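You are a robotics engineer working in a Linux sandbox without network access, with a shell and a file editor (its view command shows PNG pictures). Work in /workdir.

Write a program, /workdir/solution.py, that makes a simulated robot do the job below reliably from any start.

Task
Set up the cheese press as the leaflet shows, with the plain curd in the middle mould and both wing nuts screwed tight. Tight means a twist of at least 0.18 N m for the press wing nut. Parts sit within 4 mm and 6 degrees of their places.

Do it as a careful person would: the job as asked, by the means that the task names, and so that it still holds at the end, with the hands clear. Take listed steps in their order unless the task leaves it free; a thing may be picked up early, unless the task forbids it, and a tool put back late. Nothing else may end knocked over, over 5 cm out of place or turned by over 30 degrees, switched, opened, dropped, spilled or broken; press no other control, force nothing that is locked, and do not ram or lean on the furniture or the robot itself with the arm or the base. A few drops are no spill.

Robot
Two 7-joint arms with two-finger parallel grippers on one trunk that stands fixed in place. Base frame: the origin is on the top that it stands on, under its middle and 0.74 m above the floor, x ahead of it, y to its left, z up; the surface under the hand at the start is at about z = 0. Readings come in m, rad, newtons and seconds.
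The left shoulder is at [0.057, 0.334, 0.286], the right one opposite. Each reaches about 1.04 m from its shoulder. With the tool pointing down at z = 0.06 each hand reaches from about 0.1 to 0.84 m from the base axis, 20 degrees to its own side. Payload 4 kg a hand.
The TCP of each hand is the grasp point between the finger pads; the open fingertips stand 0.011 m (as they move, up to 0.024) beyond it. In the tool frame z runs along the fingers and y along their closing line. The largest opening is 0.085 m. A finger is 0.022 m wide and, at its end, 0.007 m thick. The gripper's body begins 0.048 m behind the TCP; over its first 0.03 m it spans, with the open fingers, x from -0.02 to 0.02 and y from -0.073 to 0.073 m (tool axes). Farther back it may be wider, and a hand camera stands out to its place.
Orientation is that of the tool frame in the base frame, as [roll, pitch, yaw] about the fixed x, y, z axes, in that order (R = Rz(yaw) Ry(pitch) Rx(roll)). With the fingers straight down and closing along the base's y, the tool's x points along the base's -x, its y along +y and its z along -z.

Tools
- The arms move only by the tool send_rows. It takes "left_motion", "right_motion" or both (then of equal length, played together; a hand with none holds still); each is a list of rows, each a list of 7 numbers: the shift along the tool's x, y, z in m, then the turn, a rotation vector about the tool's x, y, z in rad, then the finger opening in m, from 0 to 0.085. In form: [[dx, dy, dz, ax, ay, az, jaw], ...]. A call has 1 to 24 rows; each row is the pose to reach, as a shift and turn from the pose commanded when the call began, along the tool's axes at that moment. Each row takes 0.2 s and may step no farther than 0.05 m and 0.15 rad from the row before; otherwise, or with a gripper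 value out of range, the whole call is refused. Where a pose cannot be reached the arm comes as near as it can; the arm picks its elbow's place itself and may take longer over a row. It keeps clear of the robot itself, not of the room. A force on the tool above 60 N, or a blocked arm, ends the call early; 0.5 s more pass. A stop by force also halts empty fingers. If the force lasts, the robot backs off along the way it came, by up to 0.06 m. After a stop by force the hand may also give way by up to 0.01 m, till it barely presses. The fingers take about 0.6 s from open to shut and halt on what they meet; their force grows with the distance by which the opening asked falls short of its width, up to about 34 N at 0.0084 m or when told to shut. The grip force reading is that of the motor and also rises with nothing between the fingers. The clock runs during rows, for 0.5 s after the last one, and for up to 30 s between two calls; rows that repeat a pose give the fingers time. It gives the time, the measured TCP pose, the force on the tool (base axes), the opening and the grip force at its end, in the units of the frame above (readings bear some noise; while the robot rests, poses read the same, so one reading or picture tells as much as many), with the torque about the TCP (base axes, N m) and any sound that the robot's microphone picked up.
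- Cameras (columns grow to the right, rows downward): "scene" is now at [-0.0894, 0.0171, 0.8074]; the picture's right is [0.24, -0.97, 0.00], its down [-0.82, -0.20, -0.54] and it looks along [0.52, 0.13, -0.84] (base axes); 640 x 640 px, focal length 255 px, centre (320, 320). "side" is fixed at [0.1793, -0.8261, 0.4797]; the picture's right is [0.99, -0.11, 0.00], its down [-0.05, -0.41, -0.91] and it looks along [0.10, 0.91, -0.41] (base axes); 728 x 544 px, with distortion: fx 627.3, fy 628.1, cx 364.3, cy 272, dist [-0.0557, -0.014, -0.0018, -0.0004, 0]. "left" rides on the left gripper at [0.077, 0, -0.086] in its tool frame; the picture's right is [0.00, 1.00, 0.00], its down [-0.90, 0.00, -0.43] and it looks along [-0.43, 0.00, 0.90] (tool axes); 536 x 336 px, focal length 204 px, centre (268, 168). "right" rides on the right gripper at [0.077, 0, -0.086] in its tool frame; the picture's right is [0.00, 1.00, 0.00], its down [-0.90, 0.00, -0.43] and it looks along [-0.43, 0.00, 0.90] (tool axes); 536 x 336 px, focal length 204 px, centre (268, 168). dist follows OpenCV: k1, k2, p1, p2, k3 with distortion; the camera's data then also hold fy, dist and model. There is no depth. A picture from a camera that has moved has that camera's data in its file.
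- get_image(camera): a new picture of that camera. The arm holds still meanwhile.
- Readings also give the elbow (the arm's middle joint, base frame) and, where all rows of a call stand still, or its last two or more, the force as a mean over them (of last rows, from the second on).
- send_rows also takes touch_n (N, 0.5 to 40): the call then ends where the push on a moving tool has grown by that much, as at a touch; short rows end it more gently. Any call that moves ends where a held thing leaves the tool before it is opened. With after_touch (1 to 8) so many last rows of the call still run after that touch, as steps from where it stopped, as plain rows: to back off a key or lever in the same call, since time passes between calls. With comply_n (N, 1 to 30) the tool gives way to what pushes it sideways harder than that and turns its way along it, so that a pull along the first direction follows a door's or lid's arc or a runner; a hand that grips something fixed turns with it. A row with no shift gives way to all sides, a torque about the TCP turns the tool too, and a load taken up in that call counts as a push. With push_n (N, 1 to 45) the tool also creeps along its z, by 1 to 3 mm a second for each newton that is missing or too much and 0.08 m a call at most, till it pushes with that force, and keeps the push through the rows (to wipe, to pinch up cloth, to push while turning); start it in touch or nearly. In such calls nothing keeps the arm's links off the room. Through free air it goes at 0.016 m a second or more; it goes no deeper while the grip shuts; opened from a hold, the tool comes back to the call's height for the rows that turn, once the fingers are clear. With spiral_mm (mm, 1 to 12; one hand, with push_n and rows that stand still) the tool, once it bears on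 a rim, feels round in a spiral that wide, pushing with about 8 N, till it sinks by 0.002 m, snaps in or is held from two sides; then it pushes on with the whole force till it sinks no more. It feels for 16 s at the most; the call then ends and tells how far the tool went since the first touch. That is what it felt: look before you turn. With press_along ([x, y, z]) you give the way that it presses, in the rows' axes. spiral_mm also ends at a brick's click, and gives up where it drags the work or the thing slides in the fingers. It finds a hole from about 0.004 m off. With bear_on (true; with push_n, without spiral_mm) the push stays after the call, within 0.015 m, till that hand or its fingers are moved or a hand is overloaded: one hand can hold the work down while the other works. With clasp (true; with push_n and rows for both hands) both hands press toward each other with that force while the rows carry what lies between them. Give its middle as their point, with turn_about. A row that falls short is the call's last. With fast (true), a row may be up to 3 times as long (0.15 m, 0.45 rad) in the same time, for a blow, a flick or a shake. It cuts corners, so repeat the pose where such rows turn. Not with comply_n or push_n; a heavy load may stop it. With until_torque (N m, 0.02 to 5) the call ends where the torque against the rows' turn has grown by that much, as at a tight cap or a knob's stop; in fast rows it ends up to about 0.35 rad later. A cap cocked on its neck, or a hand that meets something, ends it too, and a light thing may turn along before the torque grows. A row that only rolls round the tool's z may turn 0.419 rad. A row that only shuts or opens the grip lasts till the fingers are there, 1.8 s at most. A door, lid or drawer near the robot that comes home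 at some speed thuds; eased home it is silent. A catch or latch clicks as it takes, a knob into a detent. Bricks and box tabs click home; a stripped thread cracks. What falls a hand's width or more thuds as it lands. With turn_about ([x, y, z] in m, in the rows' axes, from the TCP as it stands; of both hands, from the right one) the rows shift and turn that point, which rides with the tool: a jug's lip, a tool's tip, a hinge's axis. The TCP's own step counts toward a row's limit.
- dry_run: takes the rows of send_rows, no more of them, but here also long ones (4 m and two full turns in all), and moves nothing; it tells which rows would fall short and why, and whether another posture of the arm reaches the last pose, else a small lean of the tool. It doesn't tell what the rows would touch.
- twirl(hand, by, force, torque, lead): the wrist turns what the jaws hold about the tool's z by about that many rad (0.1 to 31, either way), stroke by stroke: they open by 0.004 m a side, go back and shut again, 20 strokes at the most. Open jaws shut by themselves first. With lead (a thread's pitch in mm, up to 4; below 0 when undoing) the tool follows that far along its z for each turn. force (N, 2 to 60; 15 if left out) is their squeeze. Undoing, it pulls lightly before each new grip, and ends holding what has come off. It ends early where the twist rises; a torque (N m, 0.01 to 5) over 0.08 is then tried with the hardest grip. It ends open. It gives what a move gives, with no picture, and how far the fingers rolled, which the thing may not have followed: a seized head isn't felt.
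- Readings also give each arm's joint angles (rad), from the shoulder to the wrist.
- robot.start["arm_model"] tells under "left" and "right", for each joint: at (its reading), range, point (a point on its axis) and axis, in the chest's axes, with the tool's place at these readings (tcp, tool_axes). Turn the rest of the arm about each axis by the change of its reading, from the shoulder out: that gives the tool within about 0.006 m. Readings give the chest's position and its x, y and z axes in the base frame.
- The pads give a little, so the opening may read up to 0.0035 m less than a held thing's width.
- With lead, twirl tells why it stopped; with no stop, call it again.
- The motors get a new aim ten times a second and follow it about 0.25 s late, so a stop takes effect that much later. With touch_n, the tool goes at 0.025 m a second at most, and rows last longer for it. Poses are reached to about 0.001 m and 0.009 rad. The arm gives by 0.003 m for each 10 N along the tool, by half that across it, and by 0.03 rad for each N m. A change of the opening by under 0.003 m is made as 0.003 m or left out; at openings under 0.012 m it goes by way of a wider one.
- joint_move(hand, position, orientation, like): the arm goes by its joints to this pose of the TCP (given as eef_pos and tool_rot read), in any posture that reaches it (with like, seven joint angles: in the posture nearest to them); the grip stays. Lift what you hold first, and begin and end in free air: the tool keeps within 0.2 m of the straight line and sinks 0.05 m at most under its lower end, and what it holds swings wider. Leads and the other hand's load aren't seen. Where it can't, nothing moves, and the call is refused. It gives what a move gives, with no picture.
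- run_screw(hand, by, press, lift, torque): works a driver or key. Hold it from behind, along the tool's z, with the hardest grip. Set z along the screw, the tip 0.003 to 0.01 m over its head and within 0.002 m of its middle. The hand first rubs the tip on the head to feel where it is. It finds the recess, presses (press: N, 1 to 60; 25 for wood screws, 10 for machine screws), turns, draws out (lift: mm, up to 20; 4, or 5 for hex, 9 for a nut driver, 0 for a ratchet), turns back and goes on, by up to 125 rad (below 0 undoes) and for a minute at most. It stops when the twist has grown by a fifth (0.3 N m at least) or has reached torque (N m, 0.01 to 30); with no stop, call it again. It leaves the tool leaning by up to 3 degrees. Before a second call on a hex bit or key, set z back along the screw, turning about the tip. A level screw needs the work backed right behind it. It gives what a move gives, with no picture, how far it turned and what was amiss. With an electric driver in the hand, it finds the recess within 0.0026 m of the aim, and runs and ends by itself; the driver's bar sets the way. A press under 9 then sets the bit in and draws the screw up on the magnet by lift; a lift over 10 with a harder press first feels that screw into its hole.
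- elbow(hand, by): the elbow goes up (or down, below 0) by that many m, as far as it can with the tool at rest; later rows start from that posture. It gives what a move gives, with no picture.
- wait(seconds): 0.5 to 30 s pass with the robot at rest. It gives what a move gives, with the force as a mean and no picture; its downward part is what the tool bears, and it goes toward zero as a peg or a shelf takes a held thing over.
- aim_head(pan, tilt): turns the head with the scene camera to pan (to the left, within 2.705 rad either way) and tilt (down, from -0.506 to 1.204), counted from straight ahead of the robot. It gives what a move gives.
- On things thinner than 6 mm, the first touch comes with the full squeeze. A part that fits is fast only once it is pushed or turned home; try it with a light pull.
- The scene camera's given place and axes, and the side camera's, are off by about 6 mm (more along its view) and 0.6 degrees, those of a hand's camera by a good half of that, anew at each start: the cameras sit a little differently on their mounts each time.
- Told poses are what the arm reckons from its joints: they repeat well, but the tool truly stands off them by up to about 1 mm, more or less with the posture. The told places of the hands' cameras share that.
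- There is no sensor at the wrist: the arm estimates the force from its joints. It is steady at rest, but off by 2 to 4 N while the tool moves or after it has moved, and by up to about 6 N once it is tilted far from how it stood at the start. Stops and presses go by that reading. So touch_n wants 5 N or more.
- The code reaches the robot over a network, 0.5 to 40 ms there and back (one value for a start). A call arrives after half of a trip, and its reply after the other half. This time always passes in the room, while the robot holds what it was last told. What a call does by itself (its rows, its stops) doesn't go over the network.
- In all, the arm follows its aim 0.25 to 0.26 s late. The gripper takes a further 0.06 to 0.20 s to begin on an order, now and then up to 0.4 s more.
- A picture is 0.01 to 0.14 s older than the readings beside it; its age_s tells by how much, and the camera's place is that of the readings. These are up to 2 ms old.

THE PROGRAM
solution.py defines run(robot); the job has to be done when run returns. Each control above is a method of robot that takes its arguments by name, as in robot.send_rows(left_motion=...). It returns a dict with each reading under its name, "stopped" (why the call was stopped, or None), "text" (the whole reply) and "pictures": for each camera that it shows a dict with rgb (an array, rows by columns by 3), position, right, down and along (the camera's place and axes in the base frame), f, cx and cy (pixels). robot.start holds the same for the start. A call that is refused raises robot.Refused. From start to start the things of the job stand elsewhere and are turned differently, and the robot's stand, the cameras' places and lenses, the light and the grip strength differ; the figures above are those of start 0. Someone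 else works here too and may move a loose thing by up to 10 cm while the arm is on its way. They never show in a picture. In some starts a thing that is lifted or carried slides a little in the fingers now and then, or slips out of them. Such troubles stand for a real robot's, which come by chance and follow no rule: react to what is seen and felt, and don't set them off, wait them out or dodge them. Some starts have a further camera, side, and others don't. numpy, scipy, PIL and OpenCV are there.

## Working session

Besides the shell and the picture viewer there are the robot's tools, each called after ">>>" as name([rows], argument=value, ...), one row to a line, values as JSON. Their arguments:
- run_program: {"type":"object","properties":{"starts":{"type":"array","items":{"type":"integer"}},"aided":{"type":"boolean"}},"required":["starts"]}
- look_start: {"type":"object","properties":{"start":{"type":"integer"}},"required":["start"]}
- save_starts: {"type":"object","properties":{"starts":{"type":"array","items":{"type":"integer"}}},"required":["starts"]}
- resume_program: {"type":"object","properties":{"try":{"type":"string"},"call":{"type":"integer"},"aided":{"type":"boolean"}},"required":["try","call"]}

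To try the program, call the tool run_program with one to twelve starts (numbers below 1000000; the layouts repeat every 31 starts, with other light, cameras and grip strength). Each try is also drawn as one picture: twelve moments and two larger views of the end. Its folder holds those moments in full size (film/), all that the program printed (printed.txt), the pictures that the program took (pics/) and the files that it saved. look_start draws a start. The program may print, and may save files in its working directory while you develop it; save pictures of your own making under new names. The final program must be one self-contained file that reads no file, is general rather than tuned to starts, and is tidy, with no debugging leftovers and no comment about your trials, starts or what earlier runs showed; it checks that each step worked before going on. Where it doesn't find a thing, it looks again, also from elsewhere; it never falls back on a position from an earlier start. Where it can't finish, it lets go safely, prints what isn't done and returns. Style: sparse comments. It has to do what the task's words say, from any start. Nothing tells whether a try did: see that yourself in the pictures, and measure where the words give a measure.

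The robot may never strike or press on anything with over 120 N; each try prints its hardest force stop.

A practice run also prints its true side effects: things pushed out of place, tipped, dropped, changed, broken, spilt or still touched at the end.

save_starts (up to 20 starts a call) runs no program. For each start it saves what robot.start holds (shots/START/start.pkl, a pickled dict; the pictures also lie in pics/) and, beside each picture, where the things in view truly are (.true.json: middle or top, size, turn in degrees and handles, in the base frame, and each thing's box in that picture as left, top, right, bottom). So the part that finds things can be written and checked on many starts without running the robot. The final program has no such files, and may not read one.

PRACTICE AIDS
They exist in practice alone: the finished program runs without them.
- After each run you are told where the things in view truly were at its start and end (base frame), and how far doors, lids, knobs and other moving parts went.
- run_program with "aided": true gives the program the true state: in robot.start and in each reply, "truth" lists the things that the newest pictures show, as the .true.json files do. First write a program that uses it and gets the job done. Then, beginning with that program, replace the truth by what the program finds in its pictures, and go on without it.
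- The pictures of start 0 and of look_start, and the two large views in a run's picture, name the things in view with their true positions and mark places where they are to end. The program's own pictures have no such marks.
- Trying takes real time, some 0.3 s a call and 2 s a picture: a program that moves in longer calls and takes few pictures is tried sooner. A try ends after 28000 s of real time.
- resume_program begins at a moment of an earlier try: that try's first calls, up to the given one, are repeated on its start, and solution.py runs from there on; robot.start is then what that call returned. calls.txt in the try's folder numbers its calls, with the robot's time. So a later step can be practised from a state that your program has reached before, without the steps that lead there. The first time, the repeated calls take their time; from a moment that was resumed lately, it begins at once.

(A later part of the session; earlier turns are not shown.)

```bash
cd /workdir && wc -l dev/p*.py && ls && cat dev/p6_job.py
```

```text
    39 dev/p15_grip.py
   200 dev/p1_geom.py
   175 dev/p2_vision.py
    92 dev/p3_parts.py
   272 dev/p4_find.py
   228 dev/p5_arm.py
   941 dev/p6_job.py
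  1947 total
__pycache__
dev
dev_031
dev_034
dev_041
lg
mk
pics
py
runs
sh
shots
solution.py
start0
summ.py
tr


# ---------------------------------------------------------------- the job

CRUISE, STEEP = 0.235, 37 * DEG
LOOKOUTS = [(0.46, 0.36, 15), (0.46, 0.11, 15), (0.26, 0.08, 30), (0.28, 0.30, 30)]
MORE_LOOKOUTS = [(0.17, 0.12, 35), (0.36, 0.2, 20), (0.5, 0.25, 10), (0.4, 0.5, 20), (0.24, 0.52, 30), (0.38, -0.03, 20)]
SPINS = np.arange(24) * 15 * DEG
NUT_SEAT, PITCH, PUSH = 151.5, 1.5 * MM, 0.025

# The leaflet's steps: the part, the number of the earlier part that carries it (0 is the foot), and in that one's frame
# the place along it, the height of the seat and the height at which the two begin to engage (mm).
STEPS = ([(PAN, 0, 0, FOOT_TOP, ROD_TOP), (PLATE, 1, 0, 4, 11)]
         + [(MOULD, 2, x, 12, 16) for x in (BOSS_X, 0, -BOSS_X)]
         + [(CHILLI, 3, 0, 4, 43), (PLAIN, 4, 0, 4, 43), (HERB, 5, 0, 4, 43)]
         + [(FOLLOWER, mould, 0, 30, 43) for mould in (3, 4, 5)]
         + [(kind, 0, x, z, ROD_TOP) for kind, z in ((WOOD_BAR, 101.5), (SPRING, 115.5), (RED_BAR, 139.5), (WASHER, 147.5), (NUT, NUT_SEAT))
            for x in ((0,) if kind.long else (ROD_X, -ROD_X))])


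def grasp(kind, hold, spin):
    """The tool's pose in the frame of the part."""
    lean, height, aside = hold
    R = down(spin, lean * DEG)
    tips = Z * (height + 11 * abs(np.sin(lean * DEG))) * MM - turn(spin * Z) @ X * aside * MM
    return Pose(tips - tip(HOLDS[kind][0] * MM) * R[:, 2], R)


def opening(width):
    return min(OPEN, width + (0.006 if width < 0.018 else 0.014))


def spins(kind):
    return SPINS if kind.round else (0, np.pi)


def upright_tool(place, tips, yaw, jaw):
    return Pose(np.r_[place[:2], tips + tip(jaw)], down(yaw))


def aloft(tool, height=CRUISE):
    """The pose over the tool; a great lean is cut to one that the wrist allows on any heading."""
    lean = np.pi - tool.tilt
    if lean > STEEP:
        tool = tool.turned(turn_of(turn_onto(tool.R[:, 2], -Z)) * (1 - 20 * DEG / lean))
    return tool + Z * max(0, height - tool.p[2])


def right_way_up(thing):
    if thing.kind.two_way and thing.pose.R[2, 2] < 0:
        thing.pose = thing.pose * Pose(Z * thing.kind.height, turn(np.pi * X))
    return thing


class Seat:
    """Where a part belongs: on a base thing, at x and z (mm) in its frame; it begins to engage at the height mouth."""

    def __init__(self, kind, base, x, z, mouth):
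        self.kind, self.base, self.offset, self.depth = kind, base, np.array([x, 0, z]) * MM, (mouth - z) * MM
        self.on_rod = base.kind is FOOT

    def pose(self, base=None):
        base = base or self.base.pose
        return Pose(base(self.offset), turn(base.yaw * Z))


class Job:
    def __init__(self, robot):
        self.arms = [Arm(robot, 'left'), Arm(robot, 'right')]
        self.loose, self.fitted, self.failed, self.turners = [], [], [], []
        self.room = self.foot = self.lost = self.upset = None
        self.regrips, self.nooks = 0, itertools.cycle((0, 0.1, -0.1))

    # ------------------------------------------------------------ getting about

    def clearance(self, points, but=()):
        return min(0.03, self.room.distance(points), *(t.distance(points) for t in self.loose + self.fitted if t not in but))

    def screens(self, thing):
        return [(t.shape, t.pose) for t in self.loose + self.fitted
                if t is not thing and t.distance(thing.pose(thing.shape.corners)) < 0.029]

    def single_out(self, thing, view):
        return view.apart_from(t for t in self.loose + self.fitted if t is not thing and t.kind not in SMALL_STEEL)

    def outline(self, arm, tool, jaw=None):
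        points = gripper_points(round(max(arm.width, jaw or 0), 2))
        if arm.held:
            points = np.vstack([points] + [arm.grip(part[0]) for part in arm.held.shape.fixed])
        return tool(points)

    def make_way(self, arm):
        for other in self.arms:
            if other.wound_up and not other.held or other is not arm and np.linalg.norm(other.tool.p - other.home.p) > 0.05:
                self.park(other)

    def travel(self, arm, target, jaw=None):
        self.make_way(arm)
        self.cross(arm, target, jaw)

    def park(self, arm):
        if arm.wound_up:
            with contextlib.suppress(Trouble):
                arm.rise(max(0.01, 0.3 - arm.tool.p[2]))
            if arm.tool.p[2] > 0.24:
                arm.unwind(arm.home)
        self.cross(arm, arm.home, OPEN)
        if arm.wound_up:
            arm.unwind(arm.home)

    def cross(self, arm, target, jaw):
        if np.linalg.norm(arm.aim.R - target.R) > 0.3:
            for tool in (arm.aim, target):
                if np.pi - tool.tilt > STEEP:
                    self.hop(arm, aloft(tool, 0.12), jaw)
        self.hop(arm, target, jaw)

    def hop(self, arm, target, jaw):
        """Up, across and down, no higher than the things on the way call for."""
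        start, points = arm.aim, self.outline(arm, Pose(), jaw)
        shares = np.linspace(0, 1, 8 + int(np.linalg.norm(target.p - start.p) / 0.015))
        for floor in np.arange(0.062, 0.21, 0.012) if self.room else [0.2]:
            a, b = (p + Z * max(0, floor - p(points)[:, 2].min()) for p in (start, target))
            laps = arm.laps(a, b, arm.joints[6]) if len(shares) > 14 or np.linalg.norm(a.R - b.R) > 0.5 else 0
            gaps = [self.clearance(p(points), [arm.held]) for p in between(a, b, shares, laps)] if self.room else [0]
            if min(gaps) > max(0.005, min(0.014, gaps[0] - 0.002, gaps[-1] - 0.002)):
                break
        if a.p[2] > start.p[2] + 0.002:
            arm.rise(a.p[2] - start.p[2])
        arm.go(b, jaw, laps=laps)
        if b.p[2] > target.p[2] + 0.002:
            arm.go(target)

    # ------------------------------------------------------------ looking round

    def look_from(self, arm, lookouts):
        views = []
        for x, y, lean in lookouts:
            R = down(0, lean * DEG)
            self.travel(arm, Pose(np.array([x, y * arm.side, 0.345]) - R @ CAMERA.p, R), OPEN)
            views.append(arm.look())
        return views

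    def look_closely(self, arm, tool, top, end_above=True):
        """Pictures from above the tool pose and from beside that place."""
        above = tool + Z * (max(0.068, top + 0.03) - tool(pad(OPEN, 1).corners)[:, 2].min())
        ahead, left = unit(-tool.R[:, 0] * (1, 1, 0)), unit(tool.R[:, 1] * (1, 1, 0))
        aside = max((above + 0.02 * Z + a * ahead + b * left for a in (0.045, 0, -0.03) for b in (0.045, -0.045)),
                    key=lambda p: min(self.clearance(p(gripper_points(OPEN))), 0.012) + min(arm.ease(p), 0.2) / 10)
        views = []
        for pose in (aside, above) if end_above else (above, aside):
            with contextlib.suppress(Short) if pose is aside else contextlib.nullcontext():
                self.travel(arm, pose, OPEN)
            views.append(arm.look())
        return views

    def begin(self):
        for arm in self.arms:
            x, y, z = arm.tool.p
            arm.go(Pose((min(x, 0.4), y, max(z, 0.34)), arm.tool.R), OPEN)
        for arm in self.arms:
            arm.unwind(arm.home)
        views = []
        for arm in self.arms:
            own = []
            for lookouts in (LOOKOUTS, MORE_LOOKOUTS):
                own += self.look_from(arm, lookouts)
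                arm.white = board_white(own)
                for view in own:
                    view.set_white(arm.white)
                found = detect([FOOT], own, [], Room(own))
                if found:
                    break
            else:
                raise Trouble('the foot of the press is not in sight')
            foot = found[0].pose
            for back, yaw in ((0.05, 90), (0.09, 180)):
                self.travel(arm, Pose((foot.p[0] - back, foot.p[1], CRUISE), down(arm.side * yaw * DEG)), OPEN)
                own.append(arm.look())
            arm.mount = calibrate(own, foot)
            note(arm.name, 'mount', (arm.mount.p - CAMERA.p) / MM, turn_of(arm.mount.R @ CAMERA.R.T) / DEG, 'white', arm.white)  #D
            for view in own:
                view.set_mount(arm.mount)
            views += own
        self.room = Room(views)
        self.foot = locate([FOOT], foot.p, foot.yaw, views, self.room, 15)
        level = Pose(np.r_[self.foot.pose.p[:2], BOARD_TOP], turn(self.foot.pose.yaw % np.pi * Z))
        self.foot.pose = fit(FOOT.shape, level, views, (1, 1, 0.01), (0.001, 0.001, 1))
        self.fitted, self.room.foot = [self.foot], self.foot
        self.take_stock(views)
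        checkpoint(self)  #D

    def take_stock(self, views):
        kinds = [t.kind for t in self.loose + self.fitted]
        wanted = [kind for kind in KINDS for _ in range(kind.count - kinds.count(kind))]
        if set(wanted) & set(SMALL_STEEL):
            wanted += SMALL_STEEL
        self.loose += [right_way_up(t) for t in detect(wanted, views, self.loose + self.fitted, self.room)]
        note('stock', [(t.kind.name[:7], *(t.middle / MM).round().astype(int).tolist(), round(t.pose.tilt / DEG), round(float(t.score), 2)) for t in self.loose])  #D
        snap('survey', views, [(t.shape, t.pose) for t in self.loose])  #D

    def find_foot(self, views):
        """Measures the foot anew; if it has been moved, what is fitted has moved with it."""
        old, screens = self.foot.pose, [(t.shape, t.pose) for t in self.fitted[1:]]
        for reach, step, turns in ((15, 1.5, np.arange(-8, 8.1, 0.8)), (90, 2, np.arange(-36, 37))):
            new = search(FOOT.shape, [old.turned(a * DEG * Z) for a in turns], views, lattice(reach, step), 1, screens)[0][1]
            new = fit(FOOT.shape, new, views, (1, 1, 0.01), (0.001, 0.001, 1), screens=screens)
            a, b = (scores(FOOT.shape, pose, views, lattice(1.4, 0.7), 0, screens, most=300).max() for pose in (old, new))
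            if max(a, b) > 0.5:
                break
        note('  foot %.2f %.2f' % (a, b), (new.p - old.p) / MM, '%.2f' % (wrap(new.yaw - old.yaw) / DEG))  #D
        snap('foot', views, [(FOOT.shape, new)])  #D
        if b > a + 0.08:
            for thing in self.fitted:
                thing.pose = new * old.inv * thing.pose

    def lose(self, arm, thing):
        self.loose.remove(thing)
        self.lost, self.upset = thing, arm

    def review(self, arm):
        """After a mishap: sees whether the press has moved, and looks for a lost part round the place where it was last."""
        lost, views = self.lost, []
        if lost:
            tool = aloft(arm.aim)
            with contextlib.suppress(Short):
                views = self.look_closely(arm, tool + (lost.middle - tool.p) * (1, 1, 0), min(0.17, lost.middle[2]))
        x, y, _ = self.foot.pose.p
        over_press = self.look_from(arm, [(x - 0.06, (y + aside) * arm.side, 15) for aside in (0.07, -0.07)])
        self.find_foot(over_press)
        if lost:
            found = [right_way_up(t) for t in retrace(lost, views + over_press, self.loose + self.fitted, self.room)]
            for thing in found or [lost] * (judge(lost.kind, lost.pose, views, self.screens(lost)) > 0.3):
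                thing.misses, thing.drags = lost.misses, lost.drags
                self.loose.append(thing)
            note('  retraced', [(t.kind.name, t.middle / MM, round(t.pose.tilt / DEG), round(t.pose.yaw / DEG), round(t.score, 2)) for t in self.loose[-1:]])  #D
            snap('retrace', views + over_press, [(t.shape, t.pose) for t in self.loose[-1:]])  #D
        self.lost = self.upset = None
        if WOOD_BAR not in [t.kind for t in self.fitted]:
            for mould in [t for t in self.fitted if t.kind is MOULD and t.drags < 3 and self.off_boss(t, over_press)]:
                self.reseat(mould)
                self.upset = arm

    def off_boss(self, mould, views):
        """Whether the mould has been knocked aside; its pose is corrected then."""
        home = mould.seat.pose()
        shifts = np.vstack([lattice(20, 1.25) + Z * z * MM for z in (0, 2, 4)])
        merits = scores(MOULD.shape, home, views, shifts, 0, [(t.shape, t.pose) for t in self.fitted[:3]], most=200)
        note('  mould', shifts[merits.argmax()] / MM, '%.2f %.2f' % (merits.max(), merits[np.linalg.norm(shifts[:, :2], axis=1) < 3.3 * MM].max()))  #D
        if merits.max() < max(0.35, 1.08 * merits[np.linalg.norm(shifts[:, :2], axis=1) < 3.3 * MM].max()):
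            return False
        mould.pose = fit(MOULD.shape, home + shifts[merits.argmax()], views, 1, 0.01, (2, 1.5, 1.25))
        snap('mould', views, [(MOULD.shape, mould.pose)])  #D
        return True

    def reseat(self, mould):
        """Slides a mould back onto its boss, with what it holds."""
        load, jaw = [t for t in self.fitted[1:] if mould in (t, t.seat.base)], opening(0.052)
        tools = [mould.pose * grasp(MOULD, (0, 22, 0), spin) for spin in SPINS]
        _, arm, (tool,) = self.best([(self.strain(arm, tool, jaw, load), arm, (tool,)) for arm in self.arms for tool in tools])
        shift, mould.drags = (mould.seat.pose().p - mould.pose.p) * (1, 1, 0), mould.drags + 1
        self.travel(arm, tool + Z * 0.05, jaw)
        for thing in load:
            thing.pose = thing.seat.pose()
        if not arm.blocked(tool):
            arm.grasp(0.047)
            arm.go(arm.aim + Z * 0.004)
            arm.blocked(arm.aim + shift, 0.01)
            arm.feel(arm.aim + Z * -0.009, 0.006, 6)
            note('  reseat', shift / MM, (arm.tool.p - tool.p) / MM, arm.width)  #D
            arm.wriggle(arm.aim + Z * MM, 0.004, 1.5 * MM, 8)
            note('  reseat', (arm.tool.p - tool.p) / MM)  #D
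            arm.set_jaw(jaw)
        arm.rise(0.05)

    def candidates(self, kind):
        """From afar a spring and a wing nut may be taken for each other."""
        return [t for t in self.loose if t.kind is kind or t.kind in lookalikes(kind) and not t.inspected]

    def choose(self, seat):
        """The part to take next; while there is none, it looks the table over afresh and from more places."""
        kind, views = seat.kind, []
        for lookouts in (LOOKOUTS, MORE_LOOKOUTS):
            if any(t.kind is kind for t in self.loose) or views and self.candidates(kind):
                break
            views += [v for arm in self.arms for v in self.look_from(arm, lookouts)]
            self.loose = [t for t in self.loose if (t.inspected or t.kind not in SMALL_STEEL)
                          and judge(t.kind, t.pose, nearest(views, t.middle), self.screens(t)) > 0.25]
            self.take_stock(views)
        if not self.candidates(kind):
            self.lost = Thing(kind, self.foot.pose * Pose((next(self.nooks), 0, 0.05)))
            self.upset = self.arms[0]
            raise Missing(f'no {kind.name} is in sight')
< truncated lines 319-689 >
...4.5 * MM:
            base.misses += 1
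            raise Trouble('a mould is off its boss')
        return seat.pose(moved(x))

    def line_up(self, arm, seat, spun, bumped):
        """Looks at the seat and the held part from beside and over it; returns the part's goal."""
        kind, grip, views, since = seat.kind, arm.grip, [], 0
        planned = grip
        hover = seat.pose() * spun * grip.inv + Z * (seat.depth + 0.012)
        away = unit(-hover.R[:, 0] * (1, 1, 0)) * (0.055 if kind.long else 0.048)
        asides = [hover + turn(a * DEG * Z) @ away + Z * 0.006 for a in ((80, -80) if kind.long else (30, -30, 70, -70, 100, -100))]
        asides = [p for p in asides if arm.ease(p) > 0 and self.clearance(self.outline(arm, p), [arm.held]) > 0.006]
        for pose in asides[:2] + [hover]:
            self.travel(arm, pose + Z * max(0, (pose * planned).p[2] - (pose * arm.grip).p[2]))
            views.append(arm.look())
            if self.measure_grip(arm, grip, views[since:], bumped and len(views) == 1):
                grip, since = arm.grip, len(views) - 1
        return self.sight(arm, seat, views) * spun

    def enter(self, arm, seat, tool, lowest, attempt):
        """Lowers the held part into the seat's mouth; returns whether it went in."""
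        marks = arm.grip(np.array([[s * ROD_X * MM * seat.kind.long, 0, 0] for s in (1, -1)]))
        arm.settle(tool + Z * (seat.depth + 0.003), marks, 0.35 * MM)
        if seat.kind is NUT:
            return self.start_thread(arm, tool + Z * seat.depth)
        inside = tool + Z * max(lowest, seat.depth - 0.008)
        for _ in range(2):
            touched = arm.feel(inside, 0.006, 6)
            note('  enter', touched, (arm.tool.p - tool.p) / MM, 'depth %.1f release %.1f' % (seat.depth / MM, lowest / MM), arm.force)  #D
            if not touched or arm.tool.p[2] - inside.p[2] < 2.5 * MM:
                return True
            if arm.tool.p[2] - tool.p[2] < seat.depth + MM:
                break
        snap('enter ' + seat.kind.name, [arm.look()], [(seat.kind.shape, arm.tool * arm.grip)])  #D
        if attempt > (0 if seat.on_rod else 1) and seat.kind not in CURDS:
            arm.send([arm.aim] * 3, push_n=8, spiral_mm=2.5, press_along=(arm.aim.R.T @ -Z).tolist())
            note('  spiral', (arm.tool.p - tool.p) / MM)  #D
        return arm.tool.p[2] - inside.p[2] < 2.5 * MM

    def lower(self, arm, seat, tool, lowest):
        """Slides the part down to the height lowest over its seat; returns whether it got there."""
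        tool = tool + (arm.aim.p - tool.p) * (1, 1, 0) * (np.linalg.norm((arm.aim.p - tool.p)[:2]) > 1.2 * MM)
        step, near = THREAD_END * MM - seat.offset[2], max(lowest, 0.004)
        if seat.on_rod and step > 0 and not arm.feel(tool + Z * (step + 0.003), 0.025, 10):
            arm.wriggle(arm.aim, 0.007, MM)
        for k in range(4):
            if arm.tool.p[2] - tool.p[2] > near + 0.002:
                arm.feel(tool + Z * near, 0.025, 10)
            height = arm.tool.p[2] - tool.p[2]
            if height > near + 0.002 and seat.kind not in CURDS:
                note('  caught', height / MM, arm.force)  #D
                arm.wriggle(tool + Z * (height + MM), 0.006, (1 + 0.3 * k) * MM)
        if lowest + 0.0015 < arm.tool.p[2] - tool.p[2] < near + 0.003:
            arm.feel(tool + Z * (lowest or -0.003), 0.008, 6)
        note('  down', (arm.tool.p - tool.p) / MM, arm.force)  #D
        return arm.tool.p[2] - tool.p[2] < near + 0.003

    def put(self, arm, seat, spin):
        thing = arm.held
        for attempt in range(3):
            goal = self.line_up(arm, seat, Pose(R=turn(spin * Z)), attempt > 0)
            tool = goal * arm.grip.inv
            lowest = self.release_height(tool, arm.width + 0.008)
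            if self.enter(arm, seat, tool, lowest, attempt) and (seat.kind is NUT or self.lower(arm, seat, tool, lowest)):
                thing.pose = Pose((arm.tool * arm.grip).p, turn((arm.tool * arm.grip).yaw * Z)) if seat.kind is NUT else goal
                self.let_go(arm)
                return thing
            if seat.on_rod:
                self.draw_out(arm)
            else:
                arm.go(arm.aim + Z * 0.012, step=0.005)
        raise Trouble(f'the {seat.kind.name} does not go in')

    def press_down(self, arm, seat, place):
        """Pushes a spring or a washer that hangs on its rod down with the fingertips."""
        tool = min((upright_tool(place, seat.pose().p[2] + seat.kind.height, yaw, 0.012) for yaw in SPINS), key=lambda p: -arm.ease(p))
        self.travel(arm, tool + Z * (seat.depth + 0.012), 0.012)
        arm.settle(tool + Z * (seat.depth + 0.008), np.zeros((1, 3)), 0.5 * MM)
        if arm.feel(tool, 0.01, 8) and arm.tool.p[2] > tool.p[2] + 0.003:
            arm.wriggle(arm.aim, 0.003, 1.2 * MM)
            arm.feel(tool, 0.01, 8)
        note('  pressed', (arm.tool.p - tool.p) / MM)  #D
        arm.rise(seat.depth + 0.01)

    def check_seated(self, arm, seat, thing, presses=2):
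        """Looks whether the part sits at its pose, and counts it as fitted if so."""
        goal, kind, tool = thing.pose, thing.kind, arm.aim
        arm.rise(0.02)
        views = self.look_closely(arm, tool, max(goal.p[2] + kind.height, seat.pose().p[2] + seat.depth), False)
        screens = [(t.shape, t.pose) for t in self.fitted]
        play = 2 if seat.on_rod else 5
        shifts = np.vstack([lattice(play, 1) + Z * z for z in np.arange(0, MM if kind in CURDS else seat.depth + 0.004, 2 * MM)])
        merits = scores(thing.shape, goal, views, shifts, 0, screens, most=200) * np.where(shifts[:, 2] > 0, 1, 1.1)
        merits /= 1 + np.sum(shifts[:, :2] ** 2, 1) / 0.02 ** 2
        pose = fit(thing.shape, goal + shifts[merits.argmax()], views, 1, (1, 1, 0.7), (2, 1.5, 1.25), screens)
        thing.score, off = judge(kind, pose, views, screens), pose.p - goal.p
        note('  placed', off / MM, 'yaw %.2f tilt %.1f' % (wrap(pose.yaw - goal.yaw) / DEG, pose.tilt / DEG), 'judge %.2f' % thing.score)  #D
        snap('placed ' + kind.name, views, [(thing.shape, pose)])  #D
        if thing.score > 0.3 and (kind in CURDS or np.all(np.abs(off) < (play + 1.5, play + 1.5, 3.5) * np.array(MM)) and pose.tilt < 5 * DEG):
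            yaw = self.foot.pose.yaw + wrap(pose.yaw - self.foot.pose.yaw, np.pi) * kind.long
            thing.pose = Pose(np.r_[(goal if kind in CURDS else pose).p[:2], seat.pose().p[2]], turn(yaw * Z))
            return
        if kind in (SPRING, WASHER) and presses:
            self.press_down(arm, seat, goal.p)
            return self.check_seated(arm, seat, thing, presses - 1)
        thing.pose = pose if thing.score > 0.3 else goal
        self.lose(arm, thing)
        raise Trouble(f'the {kind.name} does not sit right')

    def recover(self):
        """Puts back what a hand still holds, and lifts the hands off the work."""
        for arm in self.arms:
            if arm.held and not arm.grips():
                arm.held.pose = arm.tool * arm.grip
                self.lose(arm, arm.held)
                arm.held = None
            if arm.held:
                if self.over_press((arm.tool * arm.grip).p):
                    self.draw_out(arm)
                self.failed.append((arm, arm.taken_at))
                self.set_down(arm, arm.taken_at)
            elif arm.tool(pad(arm.jaw, 1).corners)[:, 2].min() < 0.2:
                if arm.grips():
                    self.let_go(arm)
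                arm.rise(0.04)

    def try_seat(self, seat):
        """One try at filling the seat; returns the part that now sits there, if any."""
        while self.upset:
            self.review(self.upset)
        thing = self.choose(seat)
        if thing.kind is not seat.kind:
            thing.kind, thing.shape, thing.pose = seat.kind, seat.kind.shape, Pose(thing.middle - seat.kind.shape.middle)
        cost, arm, tools, spin = self.plan(thing, seat) if thing.pose.tilt < FALLEN else (np.inf,) * 4
        if cost > 28 or thing.misses % (2 if thing.kind is NUT else 3) == (1 if thing.kind is NUT else 2):
            return self.shift(thing)
        self.pick(arm, thing, thing.pose.inv * tools[0])
        self.upset = arm
        try:
            thing = self.put(arm, seat, spin)
        except Slip:
            thing, part = arm.held, arm.tool * arm.grip
            if np.linalg.norm((part.p - seat.pose().p)[:2]) > 0.015:
                raise
            thing.pose, arm.held = Pose(seat.pose().p + Z * 0.007, turn(part.yaw * Z)) if seat.kind is NUT else seat.pose(), None
            arm.set_jaw(HOLDS[seat.kind][0] * MM + 0.011)
        if seat.kind is not NUT:
            self.check_seated(arm, seat, thing)
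        elif self.find_nut(arm, thing, arm.aim) > 0.2:
            self.turners.append(arm)
        else:
            self.lose(arm, thing)
            raise Trouble('the wing nut is not on its rod')
        self.upset = None
        return thing

    def insist(self, step, what, tries=24):
        while tries > 0:
            tries -= 1
            try:
                result = step()
                if result:
                    return result
            except Trouble as trouble:
                note('  TROUBLE', trouble, [(a.width, a.squeeze) for a in self.arms])  #D
                tries -= 4 * isinstance(trouble, Missing)
                for _ in range(3):
                    with contextlib.suppress(Trouble):
                        self.recover()
                        break
                if any(arm.held for arm in self.arms):
                    break
        raise Trouble(what)

    # ------------------------------------------------------------ the wing nuts

    def start_thread(self, arm, tool):
        """Turns the held nut on the rod's end; returns whether a light pull shows that the thread has it."""
        arm.feel(tool + Z * -0.005, 0.005, 5)
        note('  on rod', (arm.tool.p - tool.p) / MM, 'tool tilt %.1f nut tilt %.1f' % (180 - arm.tool.tilt / DEG, (arm.tool * arm.grip).tilt / DEG))  #D
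        arm.roll(np.clip(2.2 - arm.side * arm.joints[6], 0.2, 3.05), 0.14, (arm.aim * arm.grip).p, push_n=5)
        note('  turned', (arm.tool.p - tool.p) / MM, arm.force, arm.joints[6], arm.width)  #D
        return arm.held_down()

    def find_nut(self, arm, nut, tool):
        """Measures a nut on its rod from above the tool pose; returns how well it was seen."""
        if arm.tool.p[2] < 0.21:
            arm.rise(0.025)
        views, screens = self.look_closely(arm, tool, nut.pose.p[2] + NUT.height), self.screens(nut)
        poses = [Pose(nut.pose.p, turn((nut.pose.yaw + a * DEG) * Z)) for a in range(-84, 90, 6)]
        shifts = np.vstack([lattice(2, 1) + Z * z * MM for z in (-3, -1.5, 0, 1.5, 3)])
        pose = fit(NUT.shape, search(NUT.shape, poses, views, shifts, 1, screens)[0][1], views, 1, (0.1, 0.1, 4), screens=screens)
        note('  nut', (pose.p - nut.pose.p) / MM, 'z %.1f' % ((pose.p[2] - self.foot.pose.p[2]) / MM), 'yaw %.0f' % (wrap(pose.yaw - nut.pose.yaw) / DEG), 'judge %.2f' % judge(NUT, pose, views, screens))  #D
        snap('nut', views, [(NUT.shape, pose)])  #D
        nut.pose = Pose((pose.p + nut.pose.p) / 2, turn(pose.yaw * Z))
        return judge(NUT, pose, views, screens)

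    def screw(self, nut, arm, until=None):
        """Turns a nut by its hub, half a turn at a stroke, down to the height until or else till it is tight."""
        tips = self.foot.pose.p[2] + (NUT_SEAT + 2.5) * MM

        def tool_at(yaw):
            return upright_tool(nut.pose.p, tips, yaw, 0.015)

        def room_to_turn(yaw):
            return np.pi / 2 - arm.side * arm.posture(tool_at(yaw))[6]
        yaw = min((nut.pose.yaw, nut.pose.yaw + np.pi), key=lambda a: abs(room_to_turn(a) - 2.7))
        self.find_nut(arm, nut, tool_at(yaw))
        yaw += wrap(nut.pose.yaw - yaw, np.pi)
        arm.go(tool_at(yaw) + Z * 0.03, 0.05)
        if arm.blocked(tool_at(yaw)):
            raise Trouble('the fingers met something beside a wing nut')
        free, turned, tight = arm.twist(), 0.0, False
        while not tight and turned < 22 * np.pi and not (until and nut.pose.p[2] < until):
            if room_to_turn(yaw) < 1:
                arm.roll(-np.pi, 0.4)
                yaw += np.pi
            arm.go(tool_at(yaw))
            arm.grasp(0.004)
            if arm.squeeze < 5:
                raise Trouble('a wing nut is not between the fingers')
            angle, tight = arm.stroke(np.clip(room_to_turn(yaw), 1, 4.2), free)
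            yaw, turned = yaw - angle, turned + angle
            nut.pose = Pose(nut.pose.p - Z * PITCH * angle / (2 * np.pi), turn(yaw * Z))
            note('    stroke', tight, '%.2f total %.1f w %.1f' % (angle, turned / np.pi, arm.width / MM), (arm.tool.p - tool_at(yaw).p) / MM, arm.force, 'q7 %.2f' % arm.joints[6])  #D
            arm.set_jaw(0.05)
        arm.rise(0.045)
        if not tight and not until:
            raise Trouble('a wing nut does not get tight')
        return turned + 1e-3

    def tighten(self):
        """Runs the first nut down to its washer, so that the bars stay level, then tightens the two by turns till neither gives."""
        pairs, turns = list(zip(self.fitted[-2:], self.turners)), []
        washer = self.foot.pose.p[2] + (NUT_SEAT + 1.2) * MM
        self.insist(lambda: self.screw(*pairs[0], until=washer), 'the wing nuts are not screwed down', 8)
        for k in range(1, 9):
            turns.append(self.insist(lambda: self.screw(*pairs[k % 2]), 'the wing nuts are not tight', 8))
            if k > 3 and max(turns[-2:]) < 0.9:
                break
        if any(nut.pose.p[2] > washer + 1.5 * MM for nut, _ in pairs):
            raise Trouble('a wing nut binds above its washer')

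    def assemble(self):
        for kind, base, *place in STEPS[len(self.fitted) - 1:]:
            seat = Seat(kind, self.fitted[base], *place)
            note('==', kind.name, seat.offset / MM)  #D
            if kind is WOOD_BAR:  # it is going to cover the moulds
                self.upset = self.arms[0]
            thing = self.insist(lambda: self.try_seat(seat), f'the {kind.name} and the parts after it are not in place')
            thing.seat, thing.misses, thing.drags = seat, 0, 0
            self.loose.remove(thing)
            self.fitted.append(thing)
            checkpoint(self)  #D
        note('== tighten')  #D
        self.tighten()

    def withdraw(self):
        for arm in self.arms:
            try:
                if arm.held:
                    self.let_go(arm)
                if np.linalg.norm(arm.tool.p - arm.home.p) > 0.05:
                    self.cross(arm, arm.home, None)
            except Trouble as trouble:
                print(f'The {arm.name} hand is not withdrawn:', trouble)


def run(robot):
    job = Job(robot)
    try:
        if not restore(job):  #D
         job.begin()
        job.assemble()
    except Trouble as trouble:
        print('Not finished:', trouble)
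    job.withdraw()
```

```bash
cd /workdir && sed -n 300,500p dev/p6_job.py
```

```text
        views, screens = [self.single_out(thing, v) for v in self.look_closely(arm, tool, top)], self.screens(thing)
        floor = 0 if thing.kind.long else self.room.level(thing.middle + 0.025 * Cylinder.ring(8)).min()
        heights = HEIGHTS + max(bottom, floor) - 0.008 if max(bottom, floor) > 0.024 else HEIGHTS[HEIGHTS > floor - MM]
        for reach, turns in ((10, [0]), (20, range(-21, 22, 7) if thing.kind.long else [0])):
            seen = max((right_way_up(locate(lookalikes(thing.kind), thing.middle, thing.pose.yaw + a * DEG, views, self.room, reach,
                                            screens, heights)) for a in turns), key=lambda t: t.score)
            if seen.score > (0.6 if seen.kind.long else 0.38) and ends_show(seen.kind, seen.pose, views, screens):
                break
        note('  seen', seen.kind.name, '%.2f' % seen.score, 'moved', (seen.middle - thing.middle) / MM, 'z %.1f tilt %.1f' % (seen.pose.p[2] / MM, seen.pose.tilt / DEG))  #D
        self.bring_to_rest(seen, views, screens)
        snap('see ' + seen.kind.name, views, [(seen.shape, seen.pose)])  #D
        seen.pose = min((seen.pose * Pose(R=turn(s * Z)) for s in spins(seen.kind)), key=lambda p: np.linalg.norm(p.R - thing.pose.R))
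        seen.inspected, seen.misses, seen.drags = True, thing.misses, thing.drags
        self.loose[self.loose.index(thing)] = seen
        self.check_there(arm, seen, views[-1], ends_show(seen.kind, seen.pose, views, screens))
        return seen

    def bring_to_rest(self, thing, views, screens):
        """Refines the pose of a part that is level or has fallen, knowing what it rests on."""
        pose, level = thing.pose, thing.pose.tilt < 2 * DEG
        if level or pose.tilt > FALLEN:
            pose = Pose(pose.p, turn_onto(pose.R[:, 2], Z) @ pose.R) if level else pose
            gap = pose(thing.shape.corners)[:, 2].min() - np.median(self.room.level(pose(thing.shape.core)))
            rests = -(6.5 if thing.kind.long else 4) * MM < gap < (2.5 if level else 4) * MM
            thing.pose = fit(thing.shape, pose + Z * -gap * rests, views, (1, 1, 0.15 if rests else 1),
                             (0.01, 0.01, 2) if level else 1.5, screens=screens)

    def check_there(self, arm, thing, view, sure=True):
        score = sure * judge(thing.kind, thing.pose, [view], self.screens(thing))
        note('  there %.2f support %.2f' % (score, support(thing.shape, thing.pose, [view], self.screens(thing))))  #D
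        if score < 0.3: snap('there ' + thing.kind.name, [view], [(thing.shape, thing.pose)])  #D
        if score < (max(0.15, 0.4 * thing.score) if thing.kind in (WASHER, *SMALL_STEEL) else max(0.22, 0.5 * thing.score)):
            if self.over_press(thing.middle, 0.06) and thing.misses < 2:
                thing.misses += 1
                self.lose(arm, thing)
            else:
                self.loose.remove(thing)
            raise Trouble(f'the {thing.kind.name} is no longer there')

    # ------------------------------------------------------------ planning

    def strain(self, arm, tool, jaw, but=()):
        """What it costs to have the tool there: little where the arm is at ease and the hand is clear of things."""
        ease = min(arm.ease(tool), arm.ease(tool + Z * 0.07))
        if ease < 0:
            return np.inf
        points = tool(gripper_points(round(jaw, 3)))
        if points[:, 2].min() < -0.5 * MM:
            return np.inf
        room = min(self.clearance(points + Z * z, but) for z in (0, 0.015, 0.035))
        room = min(room, self.room.distance(tool(gripper_points(round(max(0, jaw - 0.007), 3)))))
        memory = sum(12 * np.exp(-np.sum((tool.R - p.R) ** 2) * 4 - np.sum((tool.p - p.p) ** 2) / 0.002) for a, p in self.failed if a is arm)
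        return (12 * max(0, 0.35 - ease) + 6 * np.clip(0.3 - arm.ease(aloft(tool)), 0, 1) + max(0, 3 - room / (4 * MM)) ** 2
                + 30 * (room < 0) + 2 * np.linalg.norm(tool.p - arm.shoulder) + memory)

    def release_height(self, tool, jaw):
        """How far above its seat a part must be let go for the fingers to stay clear."""
        points = tool(gripper_points(round(jaw, 3)))
        return next((z for z in np.arange(0, 0.04, 0.5 * MM) if all(t.distance(points + Z * z) > 1.3 * MM for t in self.fitted[1:])), 0.04)

    def seatings(self, arm, seat, held_at):
        """Cost, turn and last joint's angle for each way round that a part held like this can be seated."""
        kind, found = seat.kind, []
        for spin in SPINS if kind is NUT else spins(kind):
            tool = seat.pose() * Pose(R=turn(spin * Z)) * held_at
            if not kind.long and seat.on_rod:
                tool = tool + Z * (seat.depth + 0.02)
            elif not seat.on_rod:
                tool = tool + Z * max(0.006, seat.depth + 0.01 - HOLDS[kind][1][0][1] * MM)
            cost, roll = self.strain(arm, tool, HOLDS[kind][0] * MM + 0.008, [arm.held]), arm.posture(tool)[6]
            found.append((cost + (kind is NUT) * 2 * abs(roll * arm.side + 2.2), spin, roll))
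        return found

    def feasible(self, arm, *tools):
        """Whether the arm gets to these tool poses in turn, by way of the air above them."""
        self.make_way(arm)
        stops = [pose for tool in tools for pose in (aloft(tool), tool, aloft(tool))]
        return arm.reaches([aloft(arm.aim)] + stops[:-1])

    def best(self, options):
        """The cheapest of the options (cost, arm, tool poses, ...); one that the arm would fall short of costs more."""
        options = sorted(options, key=lambda o: o[0])
        for cost, arm, tools, *rest in options[:14]:
            if cost < options[0][0] + 30 and cost < 60 and self.feasible(arm, *tools):
                return cost, arm, tools, *rest
        return options[0][0] + 30, *options[0][1:]

    def plan(self, thing, seat):
        """Cost, arm, tool poses for taking and for seating, and turn at the seat."""
        kind, found = thing.kind, []
        for arm, (rank, hold) in itertools.product(self.arms, enumerate(HOLDS[kind][1])):
            ends = self.seatings(arm, seat, grasp(kind, hold, 0))
            for spin in spins(kind):
                tool = thing.pose * grasp(kind, hold, spin)
                if kind is WASHER and hold[1] < 0 and abs(tool.R[:, 1] @ self.foot.pose.R[:, 0]) < 0.985:
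                    continue  # the fingers would land on the rails that it lies on
                cost, roll = self.strain(arm, tool, opening(HOLDS[kind][0] * MM), [thing]), arm.posture(tool)[6]
                end_cost, end_spin = min((c + 0.2 * abs(r - roll), s) for c, s, r in ends)
                over_seat = aloft(seat.pose() * Pose(R=turn(end_spin * Z)) * grasp(kind, hold, 0))
                found.append((cost + end_cost + 0.7 * rank + 0.1 * abs(abs(roll) - 1.5), arm, (tool, over_seat), end_spin - spin))
        cost, arm, tools, spin = self.best(found)  #D
        note('  plan', arm.name, 'cost %.1f' % cost, 'lean %.0f' % (180 - tools[0].tilt / DEG), tools[0].p, arm.posture(tools[0])[[1, 3, 5, 6]])  #D
        return cost, arm, tools, spin  #D
        return self.best(found)

    def shift_grasps(self, thing):
        """Cost, arm, tool pose and width of each way to take a part only to move it, with the turn that rights it."""
        kind, pose = thing.kind, thing.pose
        fallen, floor = pose.tilt > FALLEN, self.room.level(thing.middle) + 0.6 * MM
        axis = unit(np.cross(pose.R[:, 2], Z)) if FALLEN < pose.tilt < 170 * DEG else pose.R[:, 1]
        width, z, places = (np.array(v) * MM for v in (WING_TIPS if kind is NUT and fallen else SHIFT_HOLDS[kind]))
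        leans = np.array([0, -15, 15, -35, 35, 55][:1 + 2 * fallen if kind is NUT else 6]) * DEG
        safe = np.arctan2(kind.shape.size[1], kind.height) - 18 * DEG
        for arm, spin, lean, x in itertools.product(self.arms, (0, np.pi) if fallen else spins(kind), leans, places):
            R, point = down(np.arctan2(axis[1], axis[0]) - np.pi / 2 + spin, lean), pose(np.array([x, 0, z]))
            if kind is NUT and fallen:
                point[2] += 1.5 * MM - abs(pose.R[2, 0]) * width / 2
            # A part that lies low is taken near the lower corner of the leaning fingertips.
            sine, cosine, depth = abs(np.sin(lean)), np.cos(lean), point[2] - floor
            corner = np.clip(0.011 - (depth - 4 * MM * cosine) / sine, 0, 0.006) if lean else 0
            beyond = min(4 * MM, (depth - (0.011 - corner) * sine) / cosine)
            tool = Pose(point + (beyond - tip(width)) * R[:, 2] + np.sign(R[2, 0]) * corner * R[:, 0], R)
            cost = self.strain(arm, tool, opening(width), [thing]) + abs(lean) + 50 * abs(x) * kind.long + 6 * max(0, 2 - beyond / MM)
            turns = lean + np.array([40, 25]) * DEG if spin else np.array([68, 55, 40]) * DEG - lean
            for angle in set(turns.clip(0, pose.tilt)) if fallen else (0,):
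                left = fallen * (pose.tilt - angle)
                yield cost + 3 * left + np.clip(40 * (left - safe), 0, 12), arm, tool, width, axis * angle

    def plan_shift(self, thing):
        """Cost, arm, tool poses for taking and for setting down, and width, to stand a part up or get it to a free place."""
        kind, pose, found = thing.kind, thing.pose, [(np.inf, None, (None, None), 0)]
        spots = [p for p in self.room.spots if self.clearance(p + Z * 0.01 + Cylinder.ring(8) * 0.02, [thing]) > 0.029]
        spots = sorted((p for p in spots if np.linalg.norm(p - thing.middle) > 0.03), key=lambda p: np.linalg.norm(p - thing.middle))
        yaws = np.arange(0, 2, 1 if kind.long else 0.25) * np.pi + (self.foot.pose.yaw - pose.yaw) * kind.long
        for cost, arm, tool, width, righting in sorted(self.shift_grasps(thing), key=lambda g: g[0])[:12]:
            part, ends = pose.turned(righting) if pose.tilt > FALLEN else Pose(pose.p, turn(pose.yaw * Z)), []
            for spot, yaw in itertools.product(spots[:12:1 if kind.long else 3], yaws):
                end = part.turned(yaw * Z)
                end = end + (spot - end(kind.shape.middle)) * (1, 1, 0)
                low = np.vstack([end(kind.shape.corners), (end * pose.inv * tool)(pad(width, 1).corners)])[:, 2].min()
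                end = end + Z * (spot[2] - low)
                if cost < 60 and self.clearance(end(np.vstack([kind.shape.corners, kind.shape.core])), [thing]) > 0.008:
                    last = end * pose.inv * tool
                    strain = self.strain(arm, last + Z * MM, opening(width), [thing])
                    ends.append((cost + strain + 2 * np.linalg.norm(last.p - tool.p), arm, (tool, last), width))
            found += sorted(ends, key=lambda e: e[0])[:1]
        cost, arm, (tool, last), width = self.best(found)  #D
        note('  shift', 'cost %.1f' % cost, arm and (arm.name, (pose.inv(tool(tip(width) * Z)) / MM).round(), '%.0f' % (180 - tool.tilt / DEG), last.p, '%.0f' % (180 - last.tilt / DEG)))  #D
        return cost, arm, (tool, last), width  #D
        return self.best(found)

    def gain(self, thing, shift):
        """The room that a part has round its middle after a level shift; negative if it would run into something."""
        points = thing.pose(np.vstack([part[0] for part in thing.shape.fixed])) + Z * 1.5 * MM
        waist = points[np.linalg.norm(points - thing.middle, axis=1) < 0.06]
        gaps = [self.clearance(points + share * shift, [thing]) for share in np.linspace(0, 1, 6)]
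        falls = self.room.level(thing.middle + 1.3 * shift) != self.room.level(thing.middle)
        return self.clearance(waist + shift, [thing]) - 0.1 * np.linalg.norm(shift) - (falls or min(gaps) < min(gaps[0], 0.003) - MM)

    def plan_push(self, thing):
        """Cost, arm, and tool poses before and after a push with the side of the fingertips."""
        found = []
        for way in Cylinder.ring(16):
            behind = thing.middle - way * (((thing.middle - thing.pose(thing.shape.corners)) @ way).max() + 0.016)
            tips, gain = self.room.level(behind + 0.018 * Cylinder.ring(12)).max() + 1.5 * MM, self.gain(thing, way * PUSH)
            for arm, spin in itertools.product(self.arms, (0, np.pi)):
                tool = upright_tool(behind, tips, np.arctan2(way[1], way[0]) + spin, 0.006)
                tools = tool, tool + way * (PUSH + 0.005)
                found.append((max(self.strain(arm, t, 0.006, [thing]) for t in tools) + 600 * (0.03 - gain), arm, tools))
        return self.best(found)

    # ------------------------------------------------------------ picking up

    def take(self, arm, thing, held_at, width):
        kind, tool, jaw = thing.kind, thing.pose * held_at, opening(width)
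        up, corners = thing.pose.R[:, 2] if thing.pose.tilt < FALLEN else Z, thing.pose(thing.shape.corners)
        if not arm.reaches([tool]):
            raise Trouble(f'the {kind.name} is out of reach this way')
        thing.misses += 1
        tips = (tool(pad(jaw, 1).corners) @ up).min()
        near = tool + up * ((corners @ up).max() + 0.007 - tips)
        arm.go(near + Z * max(0, arm.aim.p[2] - near.p[2] - 0.01), jaw)
        blocked = arm.blocked(near)
        self.check_there(arm, thing, arm.look())
        flat = kind is WASHER and corners[:, 2].max() < self.room.level(thing.middle) + 0.0045
        if blocked or arm.blocked(tool + Z * -0.004 * flat, 0.008 if flat else 0.015):
            note('  touched short', (arm.tool.p - tool.p) / MM)  #D
            if (arm.tool.p - tool.p) @ up > 2.5 * MM + max(0, (corners @ up).min() - tips):
                raise Trouble(f'the fingers met something beside the {kind.name}')
            arm.rise(0.8 * MM if flat else 1.2 * MM)
        if kind in CURDS:
            taken = arm.grasp_softly(width)
        else:
            arm.grasp(width - (5 if kind is MOULD else 9) * MM)
            taken = abs(arm.width - width + MM) < 2.8 * MM and arm.grips()
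        note('  grip %.1f' % (arm.width / MM), (arm.tool.p - tool.p) / MM, 'F', arm.squeeze, 'jaw %.1f' % (arm.jaw / MM))  #D
        if not taken:
            arm.grasp(max(jaw, arm.width + 0.005))
            raise Trouble(f'the fingers missed the {kind.name}')
        arm.held, arm.grip = thing, held_at.inv + (arm.tool.inv * thing.pose)(held_at.p) * (1, 0, 1)
        self.failed.pop()
```

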